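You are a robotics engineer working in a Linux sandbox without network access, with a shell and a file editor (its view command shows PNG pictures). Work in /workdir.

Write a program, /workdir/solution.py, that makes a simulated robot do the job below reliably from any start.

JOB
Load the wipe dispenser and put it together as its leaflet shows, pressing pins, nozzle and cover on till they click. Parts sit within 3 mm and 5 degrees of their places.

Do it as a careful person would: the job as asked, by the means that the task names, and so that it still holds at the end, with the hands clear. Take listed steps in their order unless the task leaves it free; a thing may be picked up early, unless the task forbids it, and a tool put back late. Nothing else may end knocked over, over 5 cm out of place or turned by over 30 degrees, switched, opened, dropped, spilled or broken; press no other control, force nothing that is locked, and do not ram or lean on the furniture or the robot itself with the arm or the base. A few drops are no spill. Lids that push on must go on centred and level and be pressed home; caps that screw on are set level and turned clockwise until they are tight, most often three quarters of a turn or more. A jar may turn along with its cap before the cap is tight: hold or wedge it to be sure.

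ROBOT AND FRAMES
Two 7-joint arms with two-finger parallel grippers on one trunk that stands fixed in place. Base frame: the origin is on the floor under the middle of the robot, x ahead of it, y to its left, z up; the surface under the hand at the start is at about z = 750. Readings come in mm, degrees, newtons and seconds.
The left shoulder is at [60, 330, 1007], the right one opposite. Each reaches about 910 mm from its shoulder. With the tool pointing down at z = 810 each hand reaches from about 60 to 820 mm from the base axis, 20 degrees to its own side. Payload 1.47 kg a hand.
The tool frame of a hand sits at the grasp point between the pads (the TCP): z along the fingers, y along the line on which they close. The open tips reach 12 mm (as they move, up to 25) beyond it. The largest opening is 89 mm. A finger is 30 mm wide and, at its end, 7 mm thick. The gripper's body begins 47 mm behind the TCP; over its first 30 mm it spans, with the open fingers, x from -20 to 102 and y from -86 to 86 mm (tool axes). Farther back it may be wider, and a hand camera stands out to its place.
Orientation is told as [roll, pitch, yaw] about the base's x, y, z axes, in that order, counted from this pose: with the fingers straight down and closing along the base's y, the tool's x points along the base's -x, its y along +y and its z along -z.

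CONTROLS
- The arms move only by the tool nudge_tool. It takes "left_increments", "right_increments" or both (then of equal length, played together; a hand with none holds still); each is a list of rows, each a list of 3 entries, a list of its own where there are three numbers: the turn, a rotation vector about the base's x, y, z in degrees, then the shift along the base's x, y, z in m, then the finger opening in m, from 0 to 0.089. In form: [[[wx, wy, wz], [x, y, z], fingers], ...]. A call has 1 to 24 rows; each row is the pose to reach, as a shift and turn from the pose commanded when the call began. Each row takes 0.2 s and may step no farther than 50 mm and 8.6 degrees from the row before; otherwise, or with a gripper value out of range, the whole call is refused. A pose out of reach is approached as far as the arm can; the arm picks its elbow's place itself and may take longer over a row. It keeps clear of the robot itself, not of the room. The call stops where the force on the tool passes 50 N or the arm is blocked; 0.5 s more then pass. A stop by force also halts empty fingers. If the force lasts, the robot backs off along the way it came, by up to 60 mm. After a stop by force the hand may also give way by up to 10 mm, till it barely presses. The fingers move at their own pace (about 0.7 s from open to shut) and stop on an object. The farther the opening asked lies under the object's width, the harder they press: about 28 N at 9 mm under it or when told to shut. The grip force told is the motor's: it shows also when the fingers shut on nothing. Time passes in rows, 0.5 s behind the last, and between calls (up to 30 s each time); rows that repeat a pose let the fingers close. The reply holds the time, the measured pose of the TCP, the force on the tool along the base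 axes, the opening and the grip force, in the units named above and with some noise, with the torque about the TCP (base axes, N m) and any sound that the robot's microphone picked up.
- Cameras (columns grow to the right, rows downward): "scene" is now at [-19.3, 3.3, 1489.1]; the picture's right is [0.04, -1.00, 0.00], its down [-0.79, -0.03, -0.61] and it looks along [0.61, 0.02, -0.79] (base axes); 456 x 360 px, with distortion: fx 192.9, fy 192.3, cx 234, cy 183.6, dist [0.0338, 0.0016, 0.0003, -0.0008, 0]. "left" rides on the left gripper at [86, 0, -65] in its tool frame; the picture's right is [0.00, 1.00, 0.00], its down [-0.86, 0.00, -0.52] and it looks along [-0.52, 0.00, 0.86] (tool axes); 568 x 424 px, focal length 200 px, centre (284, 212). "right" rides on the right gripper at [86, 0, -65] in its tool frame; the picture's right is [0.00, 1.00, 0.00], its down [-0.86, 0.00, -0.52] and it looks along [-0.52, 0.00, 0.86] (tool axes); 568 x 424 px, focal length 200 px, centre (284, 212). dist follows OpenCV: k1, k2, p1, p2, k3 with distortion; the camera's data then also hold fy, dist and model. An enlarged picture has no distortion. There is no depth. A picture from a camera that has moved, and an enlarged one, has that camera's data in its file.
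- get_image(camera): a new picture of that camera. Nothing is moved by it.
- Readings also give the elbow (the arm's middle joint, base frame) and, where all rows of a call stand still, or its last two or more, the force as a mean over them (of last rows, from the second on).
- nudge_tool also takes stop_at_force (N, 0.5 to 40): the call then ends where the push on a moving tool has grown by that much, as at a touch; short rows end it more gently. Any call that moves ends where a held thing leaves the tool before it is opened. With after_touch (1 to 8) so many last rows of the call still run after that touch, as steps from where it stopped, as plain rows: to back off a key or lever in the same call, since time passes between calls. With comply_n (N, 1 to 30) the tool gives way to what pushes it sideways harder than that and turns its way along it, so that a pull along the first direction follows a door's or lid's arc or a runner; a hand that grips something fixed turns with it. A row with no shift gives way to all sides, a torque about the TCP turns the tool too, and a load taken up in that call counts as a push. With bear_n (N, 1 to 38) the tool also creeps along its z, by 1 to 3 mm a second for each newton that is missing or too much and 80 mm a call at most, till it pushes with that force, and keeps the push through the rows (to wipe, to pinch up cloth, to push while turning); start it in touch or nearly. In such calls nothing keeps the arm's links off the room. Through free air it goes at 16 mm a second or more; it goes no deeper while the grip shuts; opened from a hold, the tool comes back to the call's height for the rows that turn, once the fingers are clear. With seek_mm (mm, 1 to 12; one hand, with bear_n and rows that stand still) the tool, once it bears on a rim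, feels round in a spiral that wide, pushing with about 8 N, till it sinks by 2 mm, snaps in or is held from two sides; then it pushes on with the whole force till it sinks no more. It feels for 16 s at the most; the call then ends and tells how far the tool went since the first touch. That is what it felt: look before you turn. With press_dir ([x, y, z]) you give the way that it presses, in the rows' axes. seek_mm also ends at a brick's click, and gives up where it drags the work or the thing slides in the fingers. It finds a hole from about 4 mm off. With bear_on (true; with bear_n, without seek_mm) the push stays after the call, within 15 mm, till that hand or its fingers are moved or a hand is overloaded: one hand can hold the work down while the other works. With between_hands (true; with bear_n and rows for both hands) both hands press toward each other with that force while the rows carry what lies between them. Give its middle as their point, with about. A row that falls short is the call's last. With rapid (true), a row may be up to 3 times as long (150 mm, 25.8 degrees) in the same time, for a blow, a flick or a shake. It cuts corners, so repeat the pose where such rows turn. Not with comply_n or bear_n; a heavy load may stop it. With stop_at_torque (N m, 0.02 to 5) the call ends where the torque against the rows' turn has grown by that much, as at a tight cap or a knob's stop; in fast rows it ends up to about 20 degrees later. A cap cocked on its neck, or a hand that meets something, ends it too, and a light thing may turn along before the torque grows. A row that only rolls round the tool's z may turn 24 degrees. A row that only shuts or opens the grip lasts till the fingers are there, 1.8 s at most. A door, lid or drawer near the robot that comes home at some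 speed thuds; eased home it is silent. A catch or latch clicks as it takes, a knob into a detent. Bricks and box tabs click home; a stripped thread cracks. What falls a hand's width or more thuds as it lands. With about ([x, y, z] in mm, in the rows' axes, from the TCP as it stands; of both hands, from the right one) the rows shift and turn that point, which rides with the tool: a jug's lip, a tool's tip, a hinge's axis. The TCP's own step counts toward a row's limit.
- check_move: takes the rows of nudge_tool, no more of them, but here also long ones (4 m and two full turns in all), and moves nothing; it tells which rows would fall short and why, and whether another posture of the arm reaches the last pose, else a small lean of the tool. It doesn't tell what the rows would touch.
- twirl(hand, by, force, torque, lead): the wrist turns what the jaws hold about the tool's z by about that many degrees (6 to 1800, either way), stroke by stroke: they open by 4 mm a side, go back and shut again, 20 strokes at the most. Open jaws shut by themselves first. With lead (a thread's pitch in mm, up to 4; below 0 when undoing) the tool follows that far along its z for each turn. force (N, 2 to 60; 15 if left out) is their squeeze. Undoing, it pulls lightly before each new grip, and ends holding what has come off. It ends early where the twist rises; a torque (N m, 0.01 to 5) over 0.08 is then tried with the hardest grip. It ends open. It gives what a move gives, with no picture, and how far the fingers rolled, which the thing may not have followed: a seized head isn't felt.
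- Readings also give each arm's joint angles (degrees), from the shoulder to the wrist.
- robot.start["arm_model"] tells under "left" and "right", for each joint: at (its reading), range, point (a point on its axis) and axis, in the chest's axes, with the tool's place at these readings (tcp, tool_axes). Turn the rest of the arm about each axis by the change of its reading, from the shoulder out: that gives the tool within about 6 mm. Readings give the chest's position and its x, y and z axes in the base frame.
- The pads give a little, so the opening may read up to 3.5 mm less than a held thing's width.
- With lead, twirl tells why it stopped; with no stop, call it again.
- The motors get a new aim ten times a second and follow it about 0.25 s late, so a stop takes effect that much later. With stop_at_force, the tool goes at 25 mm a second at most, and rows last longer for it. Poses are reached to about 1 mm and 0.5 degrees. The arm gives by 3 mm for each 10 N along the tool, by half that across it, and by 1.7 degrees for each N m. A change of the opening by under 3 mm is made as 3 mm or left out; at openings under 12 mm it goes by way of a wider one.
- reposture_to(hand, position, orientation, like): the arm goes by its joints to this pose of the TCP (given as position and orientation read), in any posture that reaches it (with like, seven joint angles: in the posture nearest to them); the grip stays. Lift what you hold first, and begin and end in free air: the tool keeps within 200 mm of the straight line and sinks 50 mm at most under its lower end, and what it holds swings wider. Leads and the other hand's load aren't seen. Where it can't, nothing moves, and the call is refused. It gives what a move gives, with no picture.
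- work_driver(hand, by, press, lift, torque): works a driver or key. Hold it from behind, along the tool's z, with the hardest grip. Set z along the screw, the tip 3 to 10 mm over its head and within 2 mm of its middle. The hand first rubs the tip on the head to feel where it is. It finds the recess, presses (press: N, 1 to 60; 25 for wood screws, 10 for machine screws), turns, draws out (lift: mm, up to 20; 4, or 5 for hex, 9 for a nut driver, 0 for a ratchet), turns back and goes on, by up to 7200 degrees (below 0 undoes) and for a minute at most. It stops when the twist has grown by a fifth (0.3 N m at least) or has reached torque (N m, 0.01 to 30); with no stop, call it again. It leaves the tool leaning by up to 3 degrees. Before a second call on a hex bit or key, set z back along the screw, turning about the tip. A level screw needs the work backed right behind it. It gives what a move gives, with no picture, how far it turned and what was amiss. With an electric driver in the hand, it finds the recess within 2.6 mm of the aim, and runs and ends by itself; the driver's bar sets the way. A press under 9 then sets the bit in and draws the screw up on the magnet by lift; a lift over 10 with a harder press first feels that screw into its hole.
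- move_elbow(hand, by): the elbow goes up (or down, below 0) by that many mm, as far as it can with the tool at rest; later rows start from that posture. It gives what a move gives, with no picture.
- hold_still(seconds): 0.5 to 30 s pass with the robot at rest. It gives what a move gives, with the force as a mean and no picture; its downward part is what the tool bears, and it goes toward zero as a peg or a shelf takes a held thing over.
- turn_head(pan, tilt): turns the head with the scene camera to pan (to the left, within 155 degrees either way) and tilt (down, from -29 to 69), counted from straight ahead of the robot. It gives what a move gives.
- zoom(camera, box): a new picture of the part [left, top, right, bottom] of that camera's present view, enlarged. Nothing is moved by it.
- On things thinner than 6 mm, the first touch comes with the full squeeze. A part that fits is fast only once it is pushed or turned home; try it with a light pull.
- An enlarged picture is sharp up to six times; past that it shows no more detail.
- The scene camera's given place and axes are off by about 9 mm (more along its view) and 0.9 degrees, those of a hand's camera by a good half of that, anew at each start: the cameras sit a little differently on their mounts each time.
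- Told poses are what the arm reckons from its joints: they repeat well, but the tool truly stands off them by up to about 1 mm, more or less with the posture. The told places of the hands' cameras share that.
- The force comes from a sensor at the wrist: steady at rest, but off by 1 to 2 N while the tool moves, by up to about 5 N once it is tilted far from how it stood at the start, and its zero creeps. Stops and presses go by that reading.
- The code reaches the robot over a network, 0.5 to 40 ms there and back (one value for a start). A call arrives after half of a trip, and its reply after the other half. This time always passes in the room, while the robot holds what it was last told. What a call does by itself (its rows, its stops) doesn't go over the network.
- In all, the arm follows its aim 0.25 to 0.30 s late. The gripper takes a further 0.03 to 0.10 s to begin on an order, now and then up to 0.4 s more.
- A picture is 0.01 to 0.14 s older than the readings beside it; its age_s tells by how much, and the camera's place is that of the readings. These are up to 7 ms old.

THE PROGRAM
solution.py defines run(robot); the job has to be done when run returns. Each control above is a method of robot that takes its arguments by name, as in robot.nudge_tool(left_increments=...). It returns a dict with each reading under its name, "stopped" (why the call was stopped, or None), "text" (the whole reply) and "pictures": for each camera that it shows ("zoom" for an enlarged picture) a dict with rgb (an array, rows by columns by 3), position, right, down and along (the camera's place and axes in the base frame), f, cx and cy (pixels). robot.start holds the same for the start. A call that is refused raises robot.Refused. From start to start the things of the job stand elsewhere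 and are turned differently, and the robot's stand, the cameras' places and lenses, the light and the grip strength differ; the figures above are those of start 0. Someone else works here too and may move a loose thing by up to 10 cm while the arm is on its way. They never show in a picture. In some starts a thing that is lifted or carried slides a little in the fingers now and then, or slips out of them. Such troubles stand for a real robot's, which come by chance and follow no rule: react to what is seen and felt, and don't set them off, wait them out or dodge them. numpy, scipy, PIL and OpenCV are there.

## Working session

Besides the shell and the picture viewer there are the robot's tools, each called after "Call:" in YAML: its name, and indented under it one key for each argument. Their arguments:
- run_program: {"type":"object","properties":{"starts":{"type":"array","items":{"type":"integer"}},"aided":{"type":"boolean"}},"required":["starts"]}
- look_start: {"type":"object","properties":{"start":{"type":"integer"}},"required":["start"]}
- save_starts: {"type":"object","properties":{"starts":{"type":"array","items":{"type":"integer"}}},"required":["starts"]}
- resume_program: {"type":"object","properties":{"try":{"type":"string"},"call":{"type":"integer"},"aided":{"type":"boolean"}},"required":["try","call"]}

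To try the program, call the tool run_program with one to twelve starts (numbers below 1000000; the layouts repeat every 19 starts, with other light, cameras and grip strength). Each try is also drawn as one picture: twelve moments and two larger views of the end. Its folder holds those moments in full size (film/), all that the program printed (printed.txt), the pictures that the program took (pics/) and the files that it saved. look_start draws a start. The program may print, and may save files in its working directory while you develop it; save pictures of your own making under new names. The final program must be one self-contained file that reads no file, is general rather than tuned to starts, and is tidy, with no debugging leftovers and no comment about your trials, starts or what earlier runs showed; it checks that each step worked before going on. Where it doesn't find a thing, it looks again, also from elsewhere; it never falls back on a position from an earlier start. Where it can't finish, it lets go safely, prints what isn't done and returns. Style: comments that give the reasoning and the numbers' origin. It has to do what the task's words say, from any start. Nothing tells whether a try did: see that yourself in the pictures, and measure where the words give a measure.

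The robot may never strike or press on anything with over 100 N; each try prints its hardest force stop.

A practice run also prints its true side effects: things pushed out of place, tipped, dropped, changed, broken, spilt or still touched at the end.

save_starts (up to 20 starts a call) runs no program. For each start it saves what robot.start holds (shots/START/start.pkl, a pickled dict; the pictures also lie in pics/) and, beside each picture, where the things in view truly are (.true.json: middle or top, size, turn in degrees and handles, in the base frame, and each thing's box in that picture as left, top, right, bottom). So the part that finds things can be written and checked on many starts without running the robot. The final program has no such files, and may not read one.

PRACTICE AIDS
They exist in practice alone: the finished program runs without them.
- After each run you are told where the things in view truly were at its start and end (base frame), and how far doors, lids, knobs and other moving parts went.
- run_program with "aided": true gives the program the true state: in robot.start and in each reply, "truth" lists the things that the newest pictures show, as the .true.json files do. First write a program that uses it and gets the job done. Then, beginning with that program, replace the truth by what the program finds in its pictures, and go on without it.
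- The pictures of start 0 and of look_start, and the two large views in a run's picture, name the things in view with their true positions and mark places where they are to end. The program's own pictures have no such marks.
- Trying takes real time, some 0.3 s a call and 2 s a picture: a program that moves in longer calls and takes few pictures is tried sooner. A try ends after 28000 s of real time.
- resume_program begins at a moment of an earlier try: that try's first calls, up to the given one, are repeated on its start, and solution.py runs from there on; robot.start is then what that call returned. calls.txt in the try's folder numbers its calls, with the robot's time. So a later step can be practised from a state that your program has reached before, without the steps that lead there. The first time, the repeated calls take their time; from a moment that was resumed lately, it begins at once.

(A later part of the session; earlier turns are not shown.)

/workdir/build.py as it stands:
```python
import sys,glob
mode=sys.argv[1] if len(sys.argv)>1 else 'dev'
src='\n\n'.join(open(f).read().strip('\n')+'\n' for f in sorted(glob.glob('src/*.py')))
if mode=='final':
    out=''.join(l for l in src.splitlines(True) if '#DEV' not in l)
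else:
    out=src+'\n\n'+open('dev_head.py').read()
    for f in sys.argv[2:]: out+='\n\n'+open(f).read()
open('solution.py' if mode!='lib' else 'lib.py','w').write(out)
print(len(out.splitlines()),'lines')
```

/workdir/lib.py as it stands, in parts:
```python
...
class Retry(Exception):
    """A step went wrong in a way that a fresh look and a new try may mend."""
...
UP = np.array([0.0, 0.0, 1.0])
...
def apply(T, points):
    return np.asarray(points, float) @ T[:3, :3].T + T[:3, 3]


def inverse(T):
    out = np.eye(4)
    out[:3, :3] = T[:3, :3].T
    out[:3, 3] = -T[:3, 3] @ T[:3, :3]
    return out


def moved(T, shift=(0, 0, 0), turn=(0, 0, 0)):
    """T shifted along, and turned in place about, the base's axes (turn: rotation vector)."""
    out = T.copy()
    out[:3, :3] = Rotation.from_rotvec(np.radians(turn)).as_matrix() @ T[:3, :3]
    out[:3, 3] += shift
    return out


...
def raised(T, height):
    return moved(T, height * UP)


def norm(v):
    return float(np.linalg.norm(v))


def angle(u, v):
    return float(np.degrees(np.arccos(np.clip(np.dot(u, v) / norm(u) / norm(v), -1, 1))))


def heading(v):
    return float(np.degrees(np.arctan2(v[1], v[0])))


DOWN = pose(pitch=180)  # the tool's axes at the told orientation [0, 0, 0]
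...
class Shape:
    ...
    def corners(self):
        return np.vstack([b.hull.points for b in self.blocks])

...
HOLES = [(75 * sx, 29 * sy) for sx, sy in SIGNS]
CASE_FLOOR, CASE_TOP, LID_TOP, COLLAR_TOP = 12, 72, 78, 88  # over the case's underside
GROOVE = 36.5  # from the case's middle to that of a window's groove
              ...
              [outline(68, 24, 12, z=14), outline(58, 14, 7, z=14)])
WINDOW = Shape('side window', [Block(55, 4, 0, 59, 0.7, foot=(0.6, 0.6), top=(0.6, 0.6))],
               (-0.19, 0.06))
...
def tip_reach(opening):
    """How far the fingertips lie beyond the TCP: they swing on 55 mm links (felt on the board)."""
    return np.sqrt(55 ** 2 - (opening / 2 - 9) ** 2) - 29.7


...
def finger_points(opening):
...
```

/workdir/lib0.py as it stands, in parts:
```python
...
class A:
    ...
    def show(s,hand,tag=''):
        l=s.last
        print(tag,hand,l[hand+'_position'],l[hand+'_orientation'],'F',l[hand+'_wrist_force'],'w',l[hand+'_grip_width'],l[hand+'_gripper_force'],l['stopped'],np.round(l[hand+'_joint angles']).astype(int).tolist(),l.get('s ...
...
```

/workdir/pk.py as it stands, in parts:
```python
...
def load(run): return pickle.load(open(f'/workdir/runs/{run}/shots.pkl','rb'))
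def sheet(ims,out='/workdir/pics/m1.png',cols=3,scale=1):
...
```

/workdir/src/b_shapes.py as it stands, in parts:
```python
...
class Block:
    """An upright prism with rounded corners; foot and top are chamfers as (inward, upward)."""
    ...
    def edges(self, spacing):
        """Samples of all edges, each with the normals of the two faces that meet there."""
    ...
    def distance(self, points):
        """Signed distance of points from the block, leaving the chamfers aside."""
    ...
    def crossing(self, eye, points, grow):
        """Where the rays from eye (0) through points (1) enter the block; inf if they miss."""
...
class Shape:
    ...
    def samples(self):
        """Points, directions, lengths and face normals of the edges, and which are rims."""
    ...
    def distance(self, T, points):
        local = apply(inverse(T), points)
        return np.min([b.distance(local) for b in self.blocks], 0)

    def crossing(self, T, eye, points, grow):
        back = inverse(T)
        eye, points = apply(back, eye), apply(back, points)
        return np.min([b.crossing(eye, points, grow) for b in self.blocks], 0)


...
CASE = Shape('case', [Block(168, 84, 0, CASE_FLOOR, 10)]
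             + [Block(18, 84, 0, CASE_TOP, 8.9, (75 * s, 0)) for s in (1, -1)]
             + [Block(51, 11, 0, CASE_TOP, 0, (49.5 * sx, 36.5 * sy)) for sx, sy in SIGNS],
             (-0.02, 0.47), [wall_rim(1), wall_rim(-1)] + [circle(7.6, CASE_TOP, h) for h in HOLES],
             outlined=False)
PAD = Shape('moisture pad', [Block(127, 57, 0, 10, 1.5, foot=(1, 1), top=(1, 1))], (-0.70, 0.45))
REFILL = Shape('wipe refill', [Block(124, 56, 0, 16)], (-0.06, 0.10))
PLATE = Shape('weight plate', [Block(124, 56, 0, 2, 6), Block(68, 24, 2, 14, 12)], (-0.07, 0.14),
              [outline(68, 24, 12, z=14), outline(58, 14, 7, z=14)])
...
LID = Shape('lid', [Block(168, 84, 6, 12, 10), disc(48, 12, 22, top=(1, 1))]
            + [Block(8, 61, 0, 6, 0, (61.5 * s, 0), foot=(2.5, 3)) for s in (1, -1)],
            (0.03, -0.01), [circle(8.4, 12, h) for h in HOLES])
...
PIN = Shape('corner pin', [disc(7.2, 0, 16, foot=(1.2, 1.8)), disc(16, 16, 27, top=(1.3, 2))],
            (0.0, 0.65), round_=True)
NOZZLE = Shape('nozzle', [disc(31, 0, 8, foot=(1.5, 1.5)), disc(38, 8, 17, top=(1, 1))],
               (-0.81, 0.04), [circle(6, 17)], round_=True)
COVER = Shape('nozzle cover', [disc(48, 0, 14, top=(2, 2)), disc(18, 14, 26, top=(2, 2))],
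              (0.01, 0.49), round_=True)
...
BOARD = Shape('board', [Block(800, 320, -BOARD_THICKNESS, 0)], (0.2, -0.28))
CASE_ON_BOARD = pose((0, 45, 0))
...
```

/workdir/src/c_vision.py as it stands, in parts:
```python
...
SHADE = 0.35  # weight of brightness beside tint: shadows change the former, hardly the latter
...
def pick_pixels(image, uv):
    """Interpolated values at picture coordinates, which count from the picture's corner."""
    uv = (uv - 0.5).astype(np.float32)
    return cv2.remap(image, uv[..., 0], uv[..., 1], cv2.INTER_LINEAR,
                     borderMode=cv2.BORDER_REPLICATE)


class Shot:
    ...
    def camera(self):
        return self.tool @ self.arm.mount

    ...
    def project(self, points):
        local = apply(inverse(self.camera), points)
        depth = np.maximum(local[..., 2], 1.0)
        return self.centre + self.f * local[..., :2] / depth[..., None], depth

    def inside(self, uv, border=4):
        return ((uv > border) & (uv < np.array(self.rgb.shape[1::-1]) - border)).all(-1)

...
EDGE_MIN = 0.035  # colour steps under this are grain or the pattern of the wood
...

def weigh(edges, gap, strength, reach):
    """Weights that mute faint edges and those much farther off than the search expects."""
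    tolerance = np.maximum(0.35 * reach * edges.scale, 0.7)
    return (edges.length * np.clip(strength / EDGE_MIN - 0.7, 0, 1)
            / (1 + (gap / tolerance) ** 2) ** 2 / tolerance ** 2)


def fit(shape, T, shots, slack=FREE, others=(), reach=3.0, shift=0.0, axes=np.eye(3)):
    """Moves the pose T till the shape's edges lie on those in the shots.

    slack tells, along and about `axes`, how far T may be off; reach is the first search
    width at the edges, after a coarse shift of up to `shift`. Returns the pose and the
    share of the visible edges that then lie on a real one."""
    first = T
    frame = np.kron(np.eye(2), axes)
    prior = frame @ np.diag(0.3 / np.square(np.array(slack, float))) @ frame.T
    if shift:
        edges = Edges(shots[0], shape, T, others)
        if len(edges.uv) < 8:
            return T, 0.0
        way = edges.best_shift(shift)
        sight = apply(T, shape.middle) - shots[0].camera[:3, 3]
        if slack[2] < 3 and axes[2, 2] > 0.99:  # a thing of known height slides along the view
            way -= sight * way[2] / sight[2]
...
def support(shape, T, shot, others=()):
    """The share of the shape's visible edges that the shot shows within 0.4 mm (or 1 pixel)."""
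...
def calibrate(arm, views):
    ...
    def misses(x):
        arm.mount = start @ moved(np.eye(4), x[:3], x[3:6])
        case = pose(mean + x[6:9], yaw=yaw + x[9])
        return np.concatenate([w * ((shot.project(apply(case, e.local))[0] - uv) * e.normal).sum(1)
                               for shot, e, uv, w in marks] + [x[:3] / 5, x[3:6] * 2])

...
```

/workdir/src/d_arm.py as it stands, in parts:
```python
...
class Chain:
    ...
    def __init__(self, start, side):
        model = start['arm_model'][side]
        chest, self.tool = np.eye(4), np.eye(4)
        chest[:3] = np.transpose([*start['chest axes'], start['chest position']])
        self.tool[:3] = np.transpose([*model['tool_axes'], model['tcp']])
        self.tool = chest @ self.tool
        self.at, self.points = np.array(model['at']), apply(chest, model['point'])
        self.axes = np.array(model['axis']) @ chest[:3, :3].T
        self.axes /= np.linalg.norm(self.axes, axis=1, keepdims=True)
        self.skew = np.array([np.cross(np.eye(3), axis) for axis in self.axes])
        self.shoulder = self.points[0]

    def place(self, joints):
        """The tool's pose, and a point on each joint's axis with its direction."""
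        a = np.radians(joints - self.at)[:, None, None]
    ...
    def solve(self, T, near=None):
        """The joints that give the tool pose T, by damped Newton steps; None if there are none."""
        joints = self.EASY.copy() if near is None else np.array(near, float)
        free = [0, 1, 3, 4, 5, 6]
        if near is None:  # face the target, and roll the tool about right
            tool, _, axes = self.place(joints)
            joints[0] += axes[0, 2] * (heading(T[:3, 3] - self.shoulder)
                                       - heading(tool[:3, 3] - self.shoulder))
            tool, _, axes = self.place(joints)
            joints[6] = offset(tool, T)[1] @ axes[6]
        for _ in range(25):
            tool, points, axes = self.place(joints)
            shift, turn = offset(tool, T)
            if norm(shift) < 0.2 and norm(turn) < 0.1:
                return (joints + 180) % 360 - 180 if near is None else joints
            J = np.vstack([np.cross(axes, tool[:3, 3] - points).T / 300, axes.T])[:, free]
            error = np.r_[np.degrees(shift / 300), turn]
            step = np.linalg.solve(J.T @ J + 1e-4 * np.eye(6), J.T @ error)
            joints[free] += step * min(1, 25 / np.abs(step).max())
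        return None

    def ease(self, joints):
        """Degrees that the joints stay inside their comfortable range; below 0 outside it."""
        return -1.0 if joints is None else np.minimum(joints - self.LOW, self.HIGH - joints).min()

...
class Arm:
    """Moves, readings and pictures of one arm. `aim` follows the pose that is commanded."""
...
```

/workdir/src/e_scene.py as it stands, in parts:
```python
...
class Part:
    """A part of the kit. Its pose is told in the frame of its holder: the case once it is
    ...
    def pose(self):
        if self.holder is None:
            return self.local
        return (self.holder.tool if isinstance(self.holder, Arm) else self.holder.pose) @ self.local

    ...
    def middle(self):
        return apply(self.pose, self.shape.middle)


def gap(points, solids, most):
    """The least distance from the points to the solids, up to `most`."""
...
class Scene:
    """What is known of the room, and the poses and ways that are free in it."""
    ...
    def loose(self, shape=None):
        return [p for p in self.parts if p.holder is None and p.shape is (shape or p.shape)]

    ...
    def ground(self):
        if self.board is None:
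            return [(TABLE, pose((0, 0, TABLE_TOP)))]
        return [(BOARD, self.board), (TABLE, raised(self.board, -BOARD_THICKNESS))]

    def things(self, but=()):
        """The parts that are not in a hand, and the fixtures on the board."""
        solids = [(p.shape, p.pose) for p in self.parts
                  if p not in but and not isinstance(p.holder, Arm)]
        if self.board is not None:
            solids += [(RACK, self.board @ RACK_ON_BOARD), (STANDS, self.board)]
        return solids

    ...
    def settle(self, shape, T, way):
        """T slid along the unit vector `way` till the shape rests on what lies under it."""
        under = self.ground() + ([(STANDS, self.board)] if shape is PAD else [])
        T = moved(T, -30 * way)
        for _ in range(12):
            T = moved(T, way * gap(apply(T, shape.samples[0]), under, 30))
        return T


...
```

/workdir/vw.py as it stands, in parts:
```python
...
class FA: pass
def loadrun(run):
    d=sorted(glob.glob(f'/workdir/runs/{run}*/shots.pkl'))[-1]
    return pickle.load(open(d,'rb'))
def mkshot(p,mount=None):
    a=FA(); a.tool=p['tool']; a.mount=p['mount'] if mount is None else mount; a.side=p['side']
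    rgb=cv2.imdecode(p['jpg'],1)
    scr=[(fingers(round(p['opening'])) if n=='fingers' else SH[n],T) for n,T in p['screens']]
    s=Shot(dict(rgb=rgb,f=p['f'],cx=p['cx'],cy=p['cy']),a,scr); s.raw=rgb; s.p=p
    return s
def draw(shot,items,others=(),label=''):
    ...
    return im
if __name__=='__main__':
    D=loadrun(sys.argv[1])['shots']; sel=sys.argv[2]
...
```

```bash
cd /workdir; python3 - <<'E'
p='src/c_vision.py'; s=open(p).read()
old=s[s.index('def weigh('):s.index('def fit(')]
new='''def weigh(edges, gap, strength, reach):
    """Weights that mute faint edges and those much farther off than the search expects.

    Neighbouring samples err alike, so a quarter span of edge counts as one measurement."""
    tolerance = np.maximum(0.35 * reach * edges.scale, 0.7)
    return (4 * edges.length / edges.shape.span * np.clip(strength / EDGE_MIN - 0.7, 0, 1)
            / (1 + (gap / tolerance) ** 2) ** 2 / tolerance ** 2)


'''
s=s.replace(old,new)
s=s.replace("np.diag(0.3 / np.square(np.array(slack, float)))","np.diag(1 / np.square(np.array(slack, float)))")
s=s.replace("[x[:3] / 5, x[3:6] * 2])","[x[:3] / 10, x[3:6]])")
open(p,'w').write(s)
p='src/e_scene.py'; s=open(p).read()
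s=s.replace("""        T = moved(T, -30 * way)
        for _ in range(12):
            T = moved(T, way * gap(apply(T, shape.samples[0]), under, 30))""","""        T, points = moved(T, -30 * way), np.vstack([shape.samples[0], (0, 0, 0)])
        for _ in range(12):
            T = moved(T, way * gap(apply(T, points), under, 30))""")
open(p,'w').write(s)
p='src/b_shapes.py'; s=open(p).read()
s=s.replace("[Block(124, 56, 0, 2, 6), Block(68, 24, 2, 14, 12)]","[Block(124, 56, 0, 3, 6), Block(68, 24, 3, 14, 12)]")
open(p,'w').write(s)
E
cat > src/f_find.py <<'E'
# ---------------------------------------------------------------- finding parts

CELL = 2.0  # mm, of the map onto which pictures are laid


def grid(x, y):
    return np.stack(np.meshgrid(x, y, [0.0]), -1)[:, :, 0]


MAP = grid(np.arange(-500, 500, CELL), np.arange(-300, 300, CELL))
# The faces by which a part is spotted from above: length, width, corner radius, height, the
# range of its log brightness over the wood's, and the least score. The steel plate mirrors:
# either it is bright, or it looks like the wood and its collar is dark.
FACES = {CASE: [(168, 84, 10, 55, -1.2, 1, 0.4)], LID: [(168, 84, 10, 12, 0, 2, 0.65)],
         REFILL: [(124, 56, 1, 16, 0.1, 2, 0.7)], PAD: [(127, 57, 1, 16, -1, 1, 0.7)],
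         PLATE: [(124, 56, 6, 3, -1, 2, 0.55), (68, 24, 12, 12, -3, -0.35, 0.5)],
         COVER: [(48, 48, 24, 12, -0.55, 1, 0.6)], NOZZLE: [(38, 38, 19, 10, -1.5, 1, 0.45)],
         PIN: [(16, 16, 8, 8, -3, -0.15, 0.3)]}


@lru_cache(maxsize=None)
def stencil(length, width, radius, yaw):
    """A filter that gives the mean over a face less half the mean over a band round it."""
    cells = int((np.hypot(length, width) / 2 + 8) / CELL)
    side = np.arange(-cells, cells + 1) * CELL
    d = Block(length, width, -99, 99, radius).distance(apply(pose(yaw=-yaw), grid(side, side)))
    face, band = d < 0, (d > 2) & (d < 8)
    return (face / face.sum() - 0.5 * band / band.sum()).astype(np.float32)


def spots(shot, shape, board, known, margin):
    """Places and headings, best first, where the shape's colour fills a face of its size.

    Searched are the board and `margin` mm around it, except where known things show."""
    for length, width, radius, height, dark, bright, least in FACES[shape]:
        points = apply(board, MAP + height * UP)
        uv = shot.project(points)[0]
        seen = shot.inside(uv) & (np.abs(MAP[..., :2]) < BOARD.size[:2] / 2 + margin).all(-1)
        if not seen.any():
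            return
        colour = pick_pixels(shot.colours, uv)
        wood = np.median(colour[seen], 0)
        light = (colour[..., 2] - wood[2]) / SHADE
        # Glare and blur draw a tint toward the wood's, so only nearness to that counts against it.
        off, off_wood = (np.linalg.norm(colour[..., :2] - c, axis=-1) for c in (shape.tint, wood[:2]))
        mask = (seen & (off < 0.2 + 0.45 * norm(shape.tint)) & (off < 1.2 * off_wood)
                & (light > dark) & (light < bright))
        for other, T in [*shot.screens, *known]:
            mask[mask] = np.isinf(other.crossing(T, shot.camera[:3, 3], points[mask], 2.0))
        yaws = range(0, 180, 6) if length > width else [0]
        scores = np.array([cv2.filter2D(mask.astype(np.float32), -1, stencil(length, width, radius, yaw),
                                        borderType=cv2.BORDER_CONSTANT) for yaw in yaws])
        best, turn = scores.max(0), np.take(yaws, scores.argmax(0))
        for _ in range(8):
            cell = np.unravel_index(best.argmax(), best.shape)
            if best[cell] < least:
                break
            yield points[cell], heading(board[:3, 0]) + turn[cell]
            best[np.linalg.norm(MAP - MAP[cell], axis=-1) < max(width, length / 2)] = 0


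LEVEL = (30, 30, 0.5, 0.3, 0.3, 30)  # the slack of a thing that lies flat at a known height
TIPPED = (30, 30, 1.5, 15, 15, 30)


def locate(scene, shape, shot, at, yaw, others):
    """The best fitting of the ways in which a part may rest where the shot shows the point `at`.

    Returns its pose and the support. The rarer ways have to fit better by their handicap."""
    sight = at - shot.camera[:3, 3]
    sight /= norm(sight)
    if shape is PIN:  # it is spotted by its head
        ways = [(pose(pitch=90, yaw=a), LEVEL, 0) for a in range(0, 360, 30)]
        ways.append((pose(pitch=180), LEVEL, 0.1))
    else:
        ways = [(pose(yaw=yaw), LEVEL, 0)]
        local = apply(inverse(scene.board), at)[:2]
        for axis in np.flatnonzero(np.abs(local) > BOARD.size[:2] / 2 - 0.6 * shape.span):
            hinge = np.cross(UP, scene.board[:3, axis]) * np.sign(local[axis])  # the board's edge
            ways += [(moved(ways[0][0], turn=tip * hinge), TIPPED, 0.05) for tip in (8, 22, 36)]
    results = []
    for A, slack, handicap in ways:
        T = moved(A, at - apply(A, shape.middle + 6 * (shape is PIN) * UP))
        T, share = fit(shape, scene.settle(shape, T, sight), [shot], slack, others, shift=7)
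        if slack is TIPPED:
            T, share = fit(shape, scene.settle(shape, T, sight), [shot], slack, others)
        results.append((T, share - handicap))
    return max(results, key=lambda result: result[1])
E
python3 build.py lib; cat > t_det.py <<'E'
from vw import *
import json,time
NAME={'dispenser lid':LID,'weight plate':PLATE,'wipe refill':REFILL,'moisture pad':PAD,'nozzle cover':COVER,'nozzle':NOZZLE,'corner pin':PIN}
ims=[]
for r in sys.argv[1:]:
    D=loadrun(r)['shots']; st=int(r.split('start')[1])%19
    tr=json.load(open(f'shots/{st}/pics/000_scene.true.json'))['things']
    b=[x for x in tr if 'board' in x['name']][0]['centre']
    for p in D:
        if not any(m[0]=='board' for m in p['marks']): continue
        sc=Scene([]); sc.board=pose((b[0],b[1],762),yaw=-90); sc.parts=[Part(CASE,sc.board@CASE_ON_BOARD)]
        s=mkshot(p); t0=time.time(); out=[]; nf=0
        for sh in (LID,REFILL,PAD,PLATE,COVER,NOZZLE,PIN):
            for at,yaw in spots(s,sh,sc.board,[(x.shape,x.pose) for x in sc.parts],40):
                if any(norm(x.middle-at)<12 for x in sc.parts): continue
                T,q=locate(sc,sh,s,at,yaw,sc.things())
                c=apply(T,sh.middle); cand=[x for x in tr if NAME.get(x['name']) is sh]
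                x=min(cand,key=lambda x:norm(np.array(x['centre'])-c)); e=c-x['centre']
                if norm(e)>25 and q<0.5: nf+=1; continue
                out.append(f"{sh.name.split()[-1][:3]} {q:.2f}"+((f" e{norm(e[:2]):.0f}/{e[2]:.0f}" if norm(e)>2.5 else '')+(f" T{angle(T[:3,2],UP):.0f}/{x['tilt']}" if abs(angle(T[:3,2],UP)-x['tilt'])>2 or x['tilt'] not in(0,90) else '') if norm(e)<25 else ' FALSE'))
                if q>0.6: sc.parts.append(Part(sh,T))
        print(st,p['side'][0],'%.1fs f%d'%(time.time()-t0,nf),'|'.join(out))
        ims.append(draw(s,[(x.shape,x.pose) for x in sc.parts]))
sheet(ims[:12],cols=4,scale=0.8)
E
python3 t_det.py 012_start2 013_start8 013_start9 013_start5 > /tmp/a.txt & python3 t_det.py 013_start11 013_start12 013_start14 013_start17 013_start18 >/tmp/b.txt; wait; cat /tmp/a.txt /tmp/b.txt
```

```text
966 lines
2 l 6.3s f9 ref 1.00|ref 0.98|pad 0.71|pla 0.50 FALSE|noz 0.87 T42/42|pin 0.59 FALSE|pin 0.59 FALSE
2 l 6.9s f12 ref 1.00|ref 1.00|pad 0.76|noz 0.85 T41/42
2 r 6.8s f5 lid 0.95|pla 0.98|cov 0.91|pin 1.00|pin 1.00|pin 0.92 e16/-0|pin 0.52 e4/6 T90/180|pin 0.55 FALSE
2 r 5.2s f4 lid 0.95|pla 0.98|cov 0.91|pin 0.93|pin 1.00|pin 1.00|pin 0.63 e3/6 T90/180
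8 l 6.9s f10 ref 1.00|ref 0.97|pad 0.74|pla 0.55 FALSE|pin 0.99|pin 0.56 FALSE|pin 0.51 FALSE
8 l 5.8s f10 ref 1.00|ref 0.96|pad 0.72|pin 0.88
8 r 6.1s f1 lid 0.95|cov 0.84|noz 0.75|pin 0.96|pin 0.53 FALSE|pin 0.94|pin 0.51 FALSE|pin 0.99|pin 0.95|pin 0.56 FALSE|pin 0.54 FALSE
8 r 5.4s f2 lid 0.96|pla 0.51 e6/2 T20/22|pla 0.64 T21/22|cov 0.81|noz 0.76|pin 0.95|pin 0.55 FALSE|pin 0.99|pin 0.92|pin 0.61 FALSE
9 l 4.9s f6 ref 1.00|ref 0.72|pad 0.66|pla 0.97|pla 0.57 FALSE|pin 0.68 FALSE|pin 0.63 FALSE
9 l 4.5s f9 ref 1.00|ref 0.73|pad 0.72
9 r 6.9s f3 lid 0.97|pla 0.81|cov 0.94 T27/26|noz 0.89 e3/1 T31/30|pin 0.99|pin 0.82|pin 1.00|pin 0.55 FALSE|pin 0.79
9 r 6.2s f5 lid 0.99|cov 0.93 T26/26|noz 0.90 T31/30|pin 1.00|pin 1.00|pin 0.97|pin 0.76|pin 0.63 FALSE
5 l 4.8s f7 ref 1.00|ref 0.61|pad 0.67|pla 0.77|pin 0.71 FALSE|pin 0.59 FALSE|pin 0.53 FALSE
5 l 5.1s f10 ref 1.00|ref 0.66|pad 0.67|pla 0.75|pin 0.54 FALSE
5 r 7.0s f9 lid 0.95|cov 0.75|noz 0.84|pin 1.00|pin 0.99|pin 0.89|pin 0.87
5 r 5.2s f5 lid 0.95|cov 0.75|noz 0.81|pin 1.00|pin 0.80|pin 0.97|pin 0.97
11 l 7.3s f9 ref 1.00|ref 0.92|pad 0.69|pla 0.59 FALSE|pin 1.00|pin 1.00|pin 0.69 FALSE|pin 0.70 FALSE
11 l 7.2s f11 ref 1.00|ref 0.95|pad 0.69|pin 0.95|pin 1.00|pin 0.56 FALSE|pin 0.55 FALSE
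11 r 7.8s f6 lid 0.96|pla 0.89|cov 0.93 T27/28|noz 0.85|pin 0.99|pin 1.00|pin 1.00|pin 0.55 FALSE|pin 1.00|pin 0.51 FALSE
11 r 6.3s f6 lid 0.93|pla 0.90|cov 0.92 T28/28|noz 0.74|pin 0.95|pin 0.97|pin 0.91|pin 0.50 FALSE
12 l 6.9s f10 ref 0.71|ref 0.99|pad 0.67|pin 0.65 FALSE|pin 0.60 FALSE|pin 0.64 FALSE|pin 0.54 FALSE
12 l 5.0s f7 ref 0.79|ref 0.99|pad 0.68|pla 0.95|pin 0.55 FALSE|pin 0.50 FALSE
12 r 7.4s f5 lid 0.91 e4/3 T5/4|cov 0.87|noz 0.82|pin 0.95|pin 0.99|pin 0.99|pin 0.98|pin 0.51 FALSE|pin 0.58 FALSE|pin 0.55 FALSE
12 r 8.3s f7 lid 0.91 e4/3 T5/4|cov 0.76|noz 0.78|pin 1.00|pin 1.00|pin 1.00|pin 0.93|pin 0.63 FALSE|pin 0.51 FALSE|pin 0.51 FALSE
14 l 7.6s f9 ref 1.00|ref 0.78|pad 0.68|pla 0.86|pla 0.55 FALSE|pin 0.87|pin 0.50 FALSE|pin 0.63 FALSE|pin 0.62 FALSE
14 l 6.6s f12 ref 1.00|ref 0.77|pad 0.74|pla 0.96
14 r 5.9s f3 lid 1.00|cov 0.53|noz 0.97|pin 0.87 T180/180|pin 0.95|pin 1.00|pin 0.60 FALSE|pin 0.69 FALSE|pin 0.86|pin 0.58 FALSE
14 r 5.2s f2 lid 0.99|cov 0.52|noz 0.88|pin 0.86 T180/180|pin 0.96|pin 1.00|pin 0.59 FALSE|pin 0.56 FALSE|pin 0.99
17 l 6.4s f7 ref 1.00|ref 1.00|pad 0.69|pla 0.53 FALSE|pin 0.79|pin 0.89|pin 0.90|pin 0.64 FALSE|pin 0.70 FALSE
17 l 7.2s f12 ref 1.00|ref 1.00|pad 0.71|pin 0.91|pin 0.86|pin 0.53 FALSE
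17 r 5.5s f3 lid 0.88 e3/3 T5/3|ref 0.60 FALSE|pla 0.86|cov 0.76|noz 0.81 T18/0|pin 0.99|pin 0.52 FALSE|pin 0.86 e4/-0|pin 0.83 e3/-0|pin 0.91 e7/-0
17 r 2.8s f1 lid 0.91 e3/2 T4/3|ref 0.51 FALSE|pla 0.88|cov 0.72|noz 0.86 T17/0|pin 0.99 e3/-0
18 l 6.3s f14 ref 0.70|ref 1.00|pad 0.67|pla 0.52 FALSE|pla 0.86 e1/5 T10/0|pin 0.60 FALSE
18 l 6.0s f15 ref 0.73|ref 1.00|pad 0.69
18 r 5.8s f5 lid 0.94|pla 0.83 e5/0|cov 0.41|noz 0.80|pin 0.78|pin 1.00|pin 1.00|pin 0.52 FALSE|pin 0.59 FALSE|pin 1.00
18 r 5.9s f6 lid 0.96|pla 0.88|cov 0.81|noz 0.83|pin 0.84|pin 0.99|pin 0.98|pin 0.96|pin 0.35
```

```bash
cd /workdir; python3 - <<'E'
p='src/d_arm.py'; s=open(p).read()
s=s.replace("""        self.shoulder = self.points[0]
""","""        self.shoulder = self.points[0]
        self.wrist = apply(inverse(self.tool), self.points[5])  # in the tool's frame
        self.length = norm(self.points[3] - self.shoulder) + norm(self.points[5] - self.points[3])
""")
s=s.replace("""        joints = self.EASY.copy() if near""","""        if norm(apply(T, self.wrist) - self.shoulder) > self.length:
            return None
        joints = self.EASY.copy() if near""")
open(p,'w').write(s)
E
cat > src/g_plan.py <<'E'
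# ---------------------------------------------------------------- grasps and plans

class Grasp:
    """A pinch across a part; `tool` is the tool's pose in the part's frame.

    end: the middle of the fingertips, along the part's x and over its origin.
    tilt: about the line on which they close.  twin: the hand is turned half round.
    play: how much wider than the part they stand on the way in.
    final: the part can be set in with it; other grasps only serve to lay it down anew."""

    def __init__(self, width, shut, end, tilt, yaw=0, twin=False, play=16, cost=0.0, final=True):
        self.tool = (pose(yaw=yaw) @ pose((end[0], 0, end[1]), pitch=tilt) @ DOWN
                     @ pose((0, 0, -tip_reach(width)), yaw=180 * twin))
        self.width, self.shut, self.wide, self.final = width, shut, width + play, final
        self.cost = cost + (16 - play) / 4


@lru_cache(maxsize=None)
def grasps(shape):
    """The shape's grasps, cheapest first."""
    def upright(width, shut, low, tilts, aside, yaws=(0,), along=0, **options):
        """The lowest corner of a fingertip lies `low` over the origin; leaning fingers move
        `aside`, so that they stay in the case's cut-outs or on a round part's middle."""
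        return [Grasp(width, shut, (along - aside * np.sign(t), low + 15 * abs(np.sin(np.radians(t)))),
                      t, yaw, play=play, cost=abs(t) / 6, **options)
                for t in tilts for yaw in yaws for play in (16, 8)]

    slight, steep = (0, 10, -10), (0, 15, -15, 25, -25)
    # Sponge, wipes and rubber are squeezed with a few newtons only, by aiming just under their width.
    if shape is PAD or shape is REFILL:
        width, shut, low = (57, 51, 2.5) if shape is PAD else (56, 52, 4)
        found = upright(width, shut, low, slight, 5)
        for along in (-40, 40):
            found += upright(width, shut, low, steep, 0, along=along, final=False)
    elif shape is PLATE:
        found = upright(24, 0, 4.5, (*slight, 20, -20), 5)
    elif shape is WINDOW:
        found = upright(4, 0, 46, slight, 0)
    elif shape is LID:
        found = upright(48, 0, 13.5, steep, 10, range(0, 180, 15))
    elif shape is NOZZLE:
        found = upright(38, 33, 9.5, steep, 10)
    elif shape is COVER:
        found = upright(18, 0, 15.5, steep, 10)
    else:
        # A pin lies with its x axis down, 8 mm over the ground. To go in, it is held by the head
        # with fingers that lean by 30 to 45 degrees, and so keep off both the ground and the lid.
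        found = [Grasp(16, 0, end, tilt, play=play, cost=cost) for play in (16, 8)
                 for end, tilt, cost in (((-4.6, 15), -37, 0), ((-3.2, 15), -45, 0.5), ((-5.7, 15), -30, 1))]
        # Lying, it can also be taken from above; standing on its head, by the shank.
        found += [Grasp(width, 0, end, tilt, twin=twin, play=play, cost=cost, final=False)
                  for play in (16, 8) for twin in (False, True)
                  for width, end, tilt, cost in ((16, (6.5, 21), -90, 0), (16, (6.5, 12), -90, 1),
                                                 (16, (6.5, 30), -90, 1), (16, (0, 15), -60, 1),
                                                 (16, (0, 27), -120, 1), (7.2, (6.5, 0), -90, 2),
                                                 (7.2, (5, 3), -125, 3), (7.2, (-1, 6), -145, 3))]
    return sorted(found, key=lambda grasp: grasp.cost)


def alike(shape, T):
    """The poses in which a part looks the same as at T. A round one that leans, or lies,
    gets one with its x axis pointing downhill."""
    if not shape.round:
        return [T, T @ pose(yaw=180)]
    spin = heading(-T[2, :2])
    lying = abs(T[2, 2]) < 0.3
    return [T @ pose(yaw=spin + step) for step in range(0, 1 if lying else 360, 15)]


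HOVER = 100  # from how far back along the tool a part is first looked at


class Planner:
    """Chooses among arms, grasps and the poses in which a part is alike."""

    def __init__(self, scene):
        self.scene = scene

    def best(self, arm, poses, openings, but=(), enough=6.0):
        """Of these tool poses the one with the most room and the easiest reach: (score, pose).

        The hand comes along its own axis and leaves straight up. None if no pose is free."""
        found, most = None, -np.inf
        solved = [(arm.chain.solve(T), T) for T in poses]
        for joints, T in sorted(solved, key=lambda pair: -arm.chain.ease(pair[0])):
            bonus = min(arm.chain.ease(joints), 30) / 8
            if bonus < 0 or enough + bonus <= most:
                break
            room = min(self.scene.room(arm, T, joints, opening, but, skim=True) for opening in openings)
            if room < 0.5 or min(room, enough) + bonus <= most:
                continue
            way = [T @ pose((0, 0, -d)) for d in (12, 30, 60, HOVER)] + [raised(T, 25), raised(T, 60)]
            if min(arm.chain.ease(arm.chain.solve(way[k], joints)) for k in (3, 5)) < 0:
                continue
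            room = min(room, enough, *(self.scene.room(arm, W, joints, max(openings), but, skim=True)
                                       for W in way))
            if room >= 0.5 and room + bonus > most:
                found, most = (room + bonus, T), room + bonus
        return found

    def to_take(self, arm, part, grasp, T=None):
        poses = [A @ grasp.tool for A in alike(part.shape, part.pose if T is None else T)]
        return self.best(arm, poses, (grasp.wide, grasp.width), [part])

    def to_put(self, arm, part, tool, width, T):
        """How to let go of a part at T; `tool` is the tool's pose in the part's frame."""
        return self.best(arm, [A @ tool for A in alike(part.shape, T)], (width, width + 8), [part], 3.0)

    def choose(self, parts, goal, arms=None):
        """The best (part, arm, grasp, tool pose) to pick with: one that also brings the part to
        goal if there is any, else one to lay it down anew."""
        arms = arms or self.scene.arms
        puts = {}
        for direct in (True, False):
            found, most = None, -np.inf
            for grasp, arm, part in itertools.product(grasps(parts[0].shape), arms, parts):
                # The hand on the part's side of the board has the shorter way.
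                cost = grasp.cost + norm((part.middle - arm.chain.shoulder)[1]) / 300
                if (direct and not grasp.final) or 9.75 + 6.75 * direct - cost <= most:
                    continue
                if direct and (arm, grasp) not in puts:
                    puts[arm, grasp] = self.to_put(arm, part, grasp.tool, grasp.width, goal)
                put = puts[arm, grasp] if direct else (0,)
                take = put and 9.75 + put[0] - cost > most and self.to_take(arm, part, grasp)
                if take and take[0] + put[0] - cost > most:
                    found, most = (part, arm, grasp, take[1]), take[0] + put[0] - cost
            if found:
                return found
        raise Retry(f'the {parts[0].shape.name} cannot be grasped where it is')

    def stopover(self, arm, part, width, goal):
        """A tool pose at which to lay the held part on the board, so that it can be taken to goal
        from there; failing that, any free one."""
        scene, shape, tool = self.scene, part.shape, inverse(part.local)
        rest = pose(pitch=90) if shape is PIN else pose()
        if shape is PIN:  # spun so that the fingers stand level on either side
            tool = pose(yaw=-heading(tool[:2, 2])) @ tool
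        finals = [(a, g) for a in scene.arms for g in grasps(shape)[:12]
                  if g.final and g.wide == g.width + 16 and self.to_put(a, part, g.tool, g.width, goal)]
        margin = shape.span + 15
        places = grid(np.arange(-240, 241, 40), np.linspace(margin - 160, 160 - margin, 7)).reshape(-1, 3)
        places = sorted(apply(scene.board, places), key=lambda at: norm((at - part.middle)[:2]))
        spare = None
        for at in [at for at in places if gap(at[None] + 8 * UP, scene.things(), 200) > margin + 20][:14]:
            for yaw in range(0, 360 if shape is PIN else 180, 30 if shape is PIN or not shape.round else 180):
                T = pose(yaw=yaw) @ rest
                T = scene.settle(shape, moved(T, at + 10 * UP - apply(T, shape.middle)), -UP)
                # Fingers that reach under the part keep it that much off the ground.
                drop = max(at[2] + 0.3 - apply(T @ tool, finger_points(round(width)))[:, 2].min(), 0)
                put = self.to_put(arm, part, tool, width, raised(T, drop))
                if put and any((self.to_take(a, part, g, T) or (0,))[0] > 7 for a, g in finals):
                    return put[1]
                spare = put[1] if put and spare is None else spare
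        if spare is None:
            raise Retry(f'there is no place to lay the {shape.name} down')
        return spare


# The leaflet's order, with each part's seat in the case's frame. Pad, refills and plate
# stack on the floor; the lid's ribs reach 6 mm, pins 16 mm and the nozzle's plug 8 mm down.
STEPS = [(PAD, pose((0, 0, CASE_FLOOR))), (REFILL, pose((0, 0, CASE_FLOOR + 10))),
         (REFILL, pose((0, 0, CASE_FLOOR + 26))), (PLATE, pose((0, 0, CASE_FLOOR + 42))),
         (WINDOW, pose((0, GROOVE, CASE_FLOOR))), (WINDOW, pose((0, -GROOVE, CASE_FLOOR))),
         (LID, pose((0, 0, CASE_TOP - 6))), *[(PIN, pose((*hole, LID_TOP - 16))) for hole in HOLES],
         (NOZZLE, pose((0, 0, COLLAR_TOP - 8))), (COVER, pose((0, 0, COLLAR_TOP)))]
# How far over its seat a part that clicks in is let go, before it is pressed home.
SHORT = {PIN: 10, NOZZLE: 3, COVER: 3}
E
python3 build.py lib; cat > t_plan.py <<'E'
from vw import *
import json,time
NAME={'dispenser lid':LID,'weight plate':PLATE,'wipe refill':REFILL,'moisture pad':PAD,'nozzle cover':COVER,'nozzle':NOZZLE,'corner pin':PIN,'side window':WINDOW}
def world(st):
    start=pickle.load(open(f'shots/{st}/start.pkl','rb')); r=FA(); r.start=start
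    arms=[Arm(r,s) for s in('left','right')]
    for a,s in zip(arms,(1,-1)): a.tool=a.aim=pose((350,s*350,1040),yaw=s*60)@DOWN
    tr=json.load(open(f'shots/{st}/pics/000_scene.true.json'))['things']
    b=[x for x in tr if 'board' in x['name']][0]['centre']
    sc=Scene(arms); sc.board=pose((b[0],b[1],762),yaw=-90); case=Part(CASE,sc.board@CASE_ON_BOARD); sc.parts=[case]
    for x in tr:
        sh=NAME.get(x['name'])
        if not sh: continue
        A=pose(yaw=x['yaw']); c=np.array(x['centre'])
        if sh is PIN: A=pose(pitch=x['tilt'],yaw=x['yaw'])
        elif x['tilt']>2: A=moved(A,turn=(0,x['tilt']*np.sign(c[0]-b[0]),0))
        sc.parts.append(Part(sh,moved(A,c-apply(A,sh.middle))))
        if sh is not WINDOW and sh is not PAD: sc.parts[-1].put(sc.settle(sh,sc.parts[-1].pose,-UP))
    return sc,case
if __name__=='__main__':
  for st in map(int,sys.argv[1:]):
    sc,case=world(st); pl=Planner(sc); out=[]; t0=time.time()
    for sh,seat in STEPS:
        goal=raised(case.pose@seat,SHORT.get(sh,0)); o=sh.name.split()[-1][:3]+':'; t1=time.time()
        try:
          for k in range(3):
            part,arm,g,T=pl.choose(sc.loose(sh),goal)
            o+=arm.side[0]+('%.0f'%g.cost if g.cost else '')+'(%.0f)'%(pl.to_take(arm,part,g)[0])
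            A=T@inverse(g.tool); keep=arm.tool; arm.tool=T; part.put(A,arm)
            if g.final and pl.to_put(arm,part,g.tool,g.width,goal): arm.tool=keep; break
            arm.tool=pl.stopover(arm,part,g.width,goal); P=part.pose
            if sh is PIN: P=pose(P[:3,3],pitch=90,yaw=heading(P[:3,2]))
            part.put(sc.settle(sh,P,-UP)); arm.tool=keep; o+='>'
          else: o+='LOOP'
        except Retry as e: o+='FAIL '+str(e); part=([p for p in sc.parts if p.shape is sh and p.holder is not case])[0]
        part.put(case.pose@seat,case); out.append(o+('[%.0fs]'%(time.time()-t1) if time.time()-t1>5 else ''))
    print(st,'%.0fs'%(time.time()-t0),' '.join(out),flush=True)
E
export OMP_NUM_THREADS=1; python3 t_plan.py 0 2 5 > /tmp/a.txt & python3 t_plan.py 8 9 13 >/tmp/b.txt; wait; cat /tmp/a.txt /tmp/b.txt
```

```text
1139 lines
0 5s pad:l2(7) ref:l(9) ref:l(8) pla:l(9) win:l2(8) win:l(10) lid:r(9) pin:r(7) pin:r(7) pin:l(10)>l0(8) pin:FAIL the corner pin cannot be grasped where it is noz:l(10) cov:r(8)
2 19s pad:l(9) ref:r(10) ref:l4(7)>l(8) pla:l(10) win:l2(10) win:l2(10) lid:r(9) pin:r1(10)>l(9) pin:r(8)>r0(8) pin:r3(10)>r(6)[7s] pin:FAIL the corner pin cannot be grasped where it is noz:r(9) cov:r4(8)
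5 10s pad:l(10) ref:l(9) ref:l(8) pla:l2(7) win:l(10)>l(9)>l(9)>LOOP win:l(10) lid:r2(9) pin:l(10) pin:r0(8) pin:r1(6)>r(8) pin:FAIL the corner pin cannot be grasped where it is noz:l(10) cov:r2(10)
8 15s pad:l(9) ref:l(8) ref:l4(7)>r(10) pla:l(8) win:l2(10) win:l2(10) lid:r(9) pin:r1(10)>r(6) pin:r1(8)>r(7) pin:r1(7)>r(7) pin:FAIL the corner pin cannot be grasped where it is noz:l(10) cov:r(8)
9 13s pad:l2(9) ref:l(8) ref:r2(8) pla:l2(9) win:l2(9) win:l2(9) lid:r(9) pin:r0(7) pin:r1(10)>r0(8) pin:r1(8)>l(8) pin:FAIL the corner pin cannot be grasped where it is noz:l4(9) cov:l(9)
13 12s pad:l2(10) ref:l(10)FAIL there is no place to lay the wipe refill down ref:l(9)>l(9)>l(9)>LOOP pla:r3(10) win:l(10)>l(10)>l(9)>LOOP win:l2(9) lid:r2(10) pin:l1(7) pin:r1(10)>l(10) pin:r(9)>r(8) pin:r(8)>l(7) noz:l(10) cov:r2(10)
```

```bash
cd /workdir; cat > t1.py <<'E'
from t_plan import *
sc,case=world(13); a=sc.arms[0]; ch=a.chain
print(ch.length,ch.wrist, pickle.load(open('shots/13/start.pkl','rb'))['arm_model']['left']['range'])
for z in (800,850,950):
  for d in (600,640,660,680,690,700,710,720):
    T=pose(ch.shoulder*(1,1,0)+(d*0.88,-d*0.475,z),yaw=90)@DOWN; q=ch.solve(T)
    print(z,d,None if q is None else q.round().astype(int).tolist(),end='; ')
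  print()
E
python3 t1.py; python3 - <<'E'
import pickle
for s in (5,13):
    d=pickle.load(open(f'/workdir/shots/{s}/start.pkl','rb')); print(d['chest position'])
E
```

```text
648.8360571414538 [  59.82431239   46.93196187 -246.82084   ] [[-175.0, 175.0], [-116.0, 118.0], [-175.0, 175.0], [-3.0, 181.0], [-175.0, 175.0], [-95.0, 178.0], [-175.0, 175.0]]
800 600 [28, 36, 0, 95, 0, 49, -62]; 800 640 [28, 44, 0, 82, 0, 54, -62]; 800 660 None; 800 680 None; 800 690 None; 800 700 None; 800 710 None; 800 720 None; 
850 600 [28, 32, 0, 93, 0, 55, -62]; 850 640 [28, 40, 0, 80, 0, 60, -62]; 850 660 None; 850 680 None; 850 690 None; 850 700 None; 850 710 None; 850 720 None; 
950 600 [28, 26, 0, 85, 0, 69, -62]; 950 640 None; 950 660 None; 950 680 None; 950 690 None; 950 700 None; 950 710 None; 950 720 None; 
[0.1, -0.1, 1007.0]
[-0.3, -0.0, 1007.0]
```

```bash
cd /workdir; python3 - <<'E'
p='src/d_arm.py'; s=open(p).read()
s=s.replace("""        self.wrist = apply(inverse(self.tool), self.points[5])  # in the tool's frame
        self.length = norm(self.points[3] - self.shoulder) + norm(self.points[5] - self.points[3])
""","")
s=s.replace("""        if norm(apply(T, self.wrist) - self.shoulder) > self.length:
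            return None
""","")
s=s.replace("""            joints[free] += step * min(1, 25 / np.abs(step).max())
""","""            joints[free] += step * min(1, 25 / np.abs(step).max())
            if joints[3] < 15:  # the elbow is straight, and still the arm is too short
                break
""")
open(p,'w').write(s)
p='src/g_plan.py'; s=open(p).read()
s=s.replace('''    final: the part can be set in with it; other grasps only serve to lay it down anew."""

    def __init__(self, width, shut, end, tilt, yaw=0, twin=False, play=16, cost=0.0, final=True):
        self.tool = (pose(yaw=yaw) @ pose((end[0], 0, end[1]), pitch=tilt) @ DOWN
''','''    frame: the frame in which these are told, if not the part's own.
    final: the part can be set in with it; other grasps only serve to lay it down anew."""

    def __init__(self, width, shut, end, tilt, frame=np.eye(4), twin=False, play=16, cost=0.0, final=True):
        self.tool = (frame @ pose((end[0], 0, end[1]), pitch=tilt) @ DOWN
''')
s=s.replace("yaws=(0,), along=0, **options):","frames=(np.eye(4),), along=0, cost=0, **options):")
s=s.replace("""t, yaw, play=play, cost=abs(t) / 6, **options)
                for t in tilts for yaw in yaws for play in (16, 8)]""","""t, frame, play=play, cost=cost + abs(t) / 6, **options)
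                for t in tilts for frame in frames for play in (16, 8)]""")
s=s.replace("range(0, 180, 15))\n    elif shape is NOZZLE","[pose(yaw=yaw) for yaw in range(0, 180, 15)])\n    elif shape is NOZZLE")
s=s.replace("""(7.2, (-1, 6), -145, 3))]
""","""(7.2, (-1, 6), -145, 3))]
        # Alongside the case or the rack there may be room only for a pinch from end to end.
        lengthwise = [pose((8, 0, 13.5), pitch=-90) @ pose(yaw=yaw) for yaw in (90, -90)]
        found += upright(27, 0, 0.7, (*steep, 35, -35), 9, lengthwise, cost=2, final=False)
""")
open(p,'w').write(s)
E
python3 build.py lib; sed -i 's/print(ch.length,ch.wrist, /print(/' t1.py; python3 t1.py
export OMP_NUM_THREADS=1; python3 t_plan.py 0 1 2 3 4 5 6 7 8 9 > /tmp/a.txt & python3 t_plan.py 10 11 12 13 14 15 16 17 18 >/tmp/b.txt; wait; cat /tmp/a.txt /tmp/b.txt
```

```text
1141 lines
[[-175.0, 175.0], [-116.0, 118.0], [-175.0, 175.0], [-3.0, 181.0], [-175.0, 175.0], [-95.0, 178.0], [-175.0, 175.0]]
800 600 [28, 36, 0, 95, 0, 49, -62]; 800 640 [28, 44, 0, 82, 0, 54, -62]; 800 660 [28, 48, 0, 74, 0, 58, -62]; 800 680 [28, 53, 0, 65, 0, 62, -62]; 800 690 [28, 56, 0, 60, 0, 64, -62]; 800 700 [28, 59, 0, 54, 0, 67, -62]; 800 710 [28, 63, 0, 46, 0, 70, -62]; 800 720 [28, 70, 0, 35, 0, 75, -62]; 
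850 600 [28, 32, 0, 93, 0, 55, -62]; 850 640 [28, 40, 0, 80, 0, 60, -62]; 850 660 [28, 44, 0, 72, 0, 64, -62]; 850 680 [28, 50, 0, 63, 0, 68, -62]; 850 690 [28, 53, 0, 57, 0, 70, -62]; 850 700 [28, 57, 0, 50, 0, 73, -62]; 850 710 [28, 62, 0, 42, 0, 77, -62]; 850 720 None; 
950 600 [28, 26, 0, 85, 0, 69, -62]; 950 640 [28, 36, 0, 70, 0, 74, -62]; 950 660 [28, 41, 0, 61, 0, 78, -62]; 950 680 [28, 49, 0, 48, 0, 83, -62]; 950 690 [28, 54, 0, 39, 0, 87, -62]; 950 700 None; 950 710 None; 950 720 None; 
0 7s pad:l2(7) ref:l(9) ref:l(8) pla:r(9) win:l(10) win:l(10) lid:r(10) pin:r(7) pin:r(7) pin:l(10)>l0(8) pin:FAIL the corner pin cannot be grasped where it is noz:l(10) cov:r(8)
1 6s pad:l(10) ref:r(10) ref:l2(10) pla:l(10) win:l(10) win:l(10) lid:r(10) pin:r(7) pin:l(8) pin:r1(10)>l0(10) pin:FAIL the corner pin cannot be grasped where it is noz:l(10) cov:r(8)
2 24s pad:l(9) ref:r(10) ref:l4(7)>r(10) pla:l(10) win:l2(10) win:l2(10) lid:r(9) pin:r1(10)>l(9) pin:r(8)>r0(8)[5s] pin:r3(10)>r(6)[8s] pin:FAIL the corner pin cannot be grasped where it is noz:r(9) cov:r4(8)
3 10s pad:l(9) ref:r(9) ref:l2(6)>r(10) pla:l(9) win:l2(10) win:l2(10) lid:r(9) pin:r(6) pin:r(7) pin:l0(6) pin:r2(7) noz:l2(10) cov:r(8)
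4 12s pad:l(9) ref:r(10) ref:r(10) pla:l(9) win:l2(10) win:l2(10) lid:r(9) pin:r0(6) pin:r0(3) pin:r1(8)>l(9) pin:FAIL the corner pin cannot be grasped where it is noz:r4(8) cov:r2(8)
5 6s pad:l(10) ref:l(9) ref:l(8) pla:l(9) win:l(10) win:l(10) lid:r2(9) pin:l(10) pin:r0(8) pin:l0(3) pin:FAIL the corner pin cannot be grasped where it is noz:l(10) cov:r2(10)
6 11s pad:l(10) ref:l(9) ref:r(10) pla:l(9) win:l2(10) win:l(10) lid:r(10) pin:r(7) pin:r1(10)>r(7) pin:r1(8)>r(6) pin:r1(8)>r(10) noz:l(10) cov:r(8)
7 10s pad:l(9) ref:r(10) ref:l2(7)>r(10) pla:r(9) win:l2(10) win:l2(10) lid:r(9) pin:r(6) pin:r(7) pin:r1(8)>l(8) pin:r0(6) noz:l(10) cov:r(8)
8 23s pad:l(9) ref:r(10) ref:l4(7)>r(10) pla:l(8) win:l2(10) win:l2(10) lid:r(9) pin:r1(10)>r(6) pin:r1(8)>r(7)[6s] pin:r1(7)>r(7) pin:l8(8)>r(7)[6s] noz:l(10) cov:r(8)
9 20s pad:l2(9) ref:r(10) ref:r2(8) pla:l2(9) win:l2(9) win:l2(9) lid:r(9) pin:r0(7) pin:r1(10)>r0(8)[5s] pin:r1(8)>l(8) pin:l4(9)>r0(8)[5s] noz:l4(9) cov:l(9)
10 14s pad:l(9) ref:r2(10) ref:l4(7)>r(10) pla:l(9) win:l2(10) win:l2(10) lid:r(9) pin:r0(6) pin:l0(3) pin:r1(10)>l(9) pin:r1(9)>l(9) noz:r(9) cov:r4(8)
11 10s pad:l(10) ref:l(8) ref:l(8) pla:l(9) win:l(10) win:l(10) lid:r(10) pin:r0(9) pin:r0(5) pin:r1(10)>l0(10) pin:l2(9)>l(8) noz:r(10) cov:l(8)
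12 9s pad:l(10) ref:l2(10) ref:r2(10) pla:r(9) win:l(10) win:l(10) lid:r(10) pin:r(7) pin:r1(10)>r0(10) pin:r1(10)>r(7) pin:l(10)>l(9) noz:l(10) cov:r(8)
13 8s pad:l(10) ref:l(9) ref:l(9) pla:l(10) win:l2(10) win:l(10) lid:r(10) pin:l1(7) pin:r1(10)>l(10) pin:r1(10)>r(7) pin:r(9)>r(7) noz:l(10) cov:r2(10)
14 25s pad:l(9) ref:r(10) ref:r(10) pla:r(8) win:l2(10) win:l2(10) lid:r(9) pin:r(7) pin:r1(10)>l0(7)[7s] pin:r3(8)>r(6)[9s] pin:l1(6)>r(6)[5s] noz:r2(7) cov:l(10)
15 11s pad:l(10) ref:r(10) ref:r(10) pla:l(9) win:l(9) win:l(9) lid:r(9) pin:r(6) pin:r1(10)>l0(10) pin:r(9)>r(8) pin:FAIL the corner pin cannot be grasped where it is noz:l(10) cov:r2(8)
16 16s pad:l2(9) ref:l(8) ref:r2(6) pla:r(8) win:l2(9) win:l2(9) lid:r(9) pin:r(9)>r(8) pin:l0(6) pin:r1(10)>r1(7) pin:r1(7)>r(7) noz:l(9) cov:l(9)
17 14s pad:l(10) ref:r(10) ref:l(8) pla:l(9) win:l(9) win:l(9) lid:r(10) pin:r1(10)>r0(9) pin:l1(10)>l(7) pin:r(3) pin:r1(6)>r(6) noz:l2(10) cov:r(8)
18 7s pad:l(10) ref:r(10) ref:l(8) pla:l(9) win:l(10) win:l(10) lid:r(10) pin:r(7) pin:l1(8) pin:r1(10)>l(10) pin:r(8)>r(7) noz:r(9) cov:r(8)
```

```bash
cd /workdir; python3 - <<'E'
p='src/g_plan.py'; s=open(p).read()
old=s[s.index("        # Lying, it can also be taken from above"):s.index("    return sorted(found")]
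new='''        # Standing on its head, it is taken by the shank, at an angle that lets it be laid down.
        found += [Grasp(7.2, 0, end, tilt, twin=tilt < -135, play=play, cost=1, final=False)
                  for play in (16, 8) for end, tilt in (((5, 3), -125), ((-1, 6), -145))]
        # Lying, it can also be taken from above: across the head or from end to end. Between
        # case and rack that takes leaning fingers, and the part near one of their corners.
        for width, along, yaws, cost in ((16, 20.5, (0, 180), 0), (27, 13.5, (90, -90), 1)):
            frames = [pose((8, 0, along), pitch=-90) @ pose(yaw=yaw) for yaw in yaws]
            for tilt, asides in ((0, (0, 9, -9)), (15, (4, 11)), (30, (7, 12)), (42, (8, 12))):
                for aside in asides:
                    found += upright(width, 0, 0.7, {tilt, -tilt}, aside, frames,
                                     cost=cost + abs(aside) / 9, final=False)
'''
s=s.replace(old,new)
s=s.replace("along - aside * np.sign(t)","along - aside * (np.sign(t) or 1)")
s=s.replace("found = upright(width, shut, low, slight, 5)","found = upright(width, shut, low, slight, 5)")
open(p,'w').write(s)
E
grep -n "aside" src/g_plan.py
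```

```text
22:    def upright(width, shut, low, tilts, aside, frames=(np.eye(4),), along=0, cost=0, **options):
24:        `aside`, so that they stay in the case's cut-outs or on a round part's middle."""
25:        return [Grasp(width, shut, (along - aside * (np.sign(t) or 1), low + 15 * abs(np.sin(np.radians(t)))),
58:            for tilt, asides in ((0, (0, 9, -9)), (15, (4, 11)), (30, (7, 12)), (42, (8, 12))):
59:                for aside in asides:
60:                    found += upright(width, 0, 0.7, {tilt, -tilt}, aside, frames,
61:                                     cost=cost + abs(aside) / 9, final=False)
```

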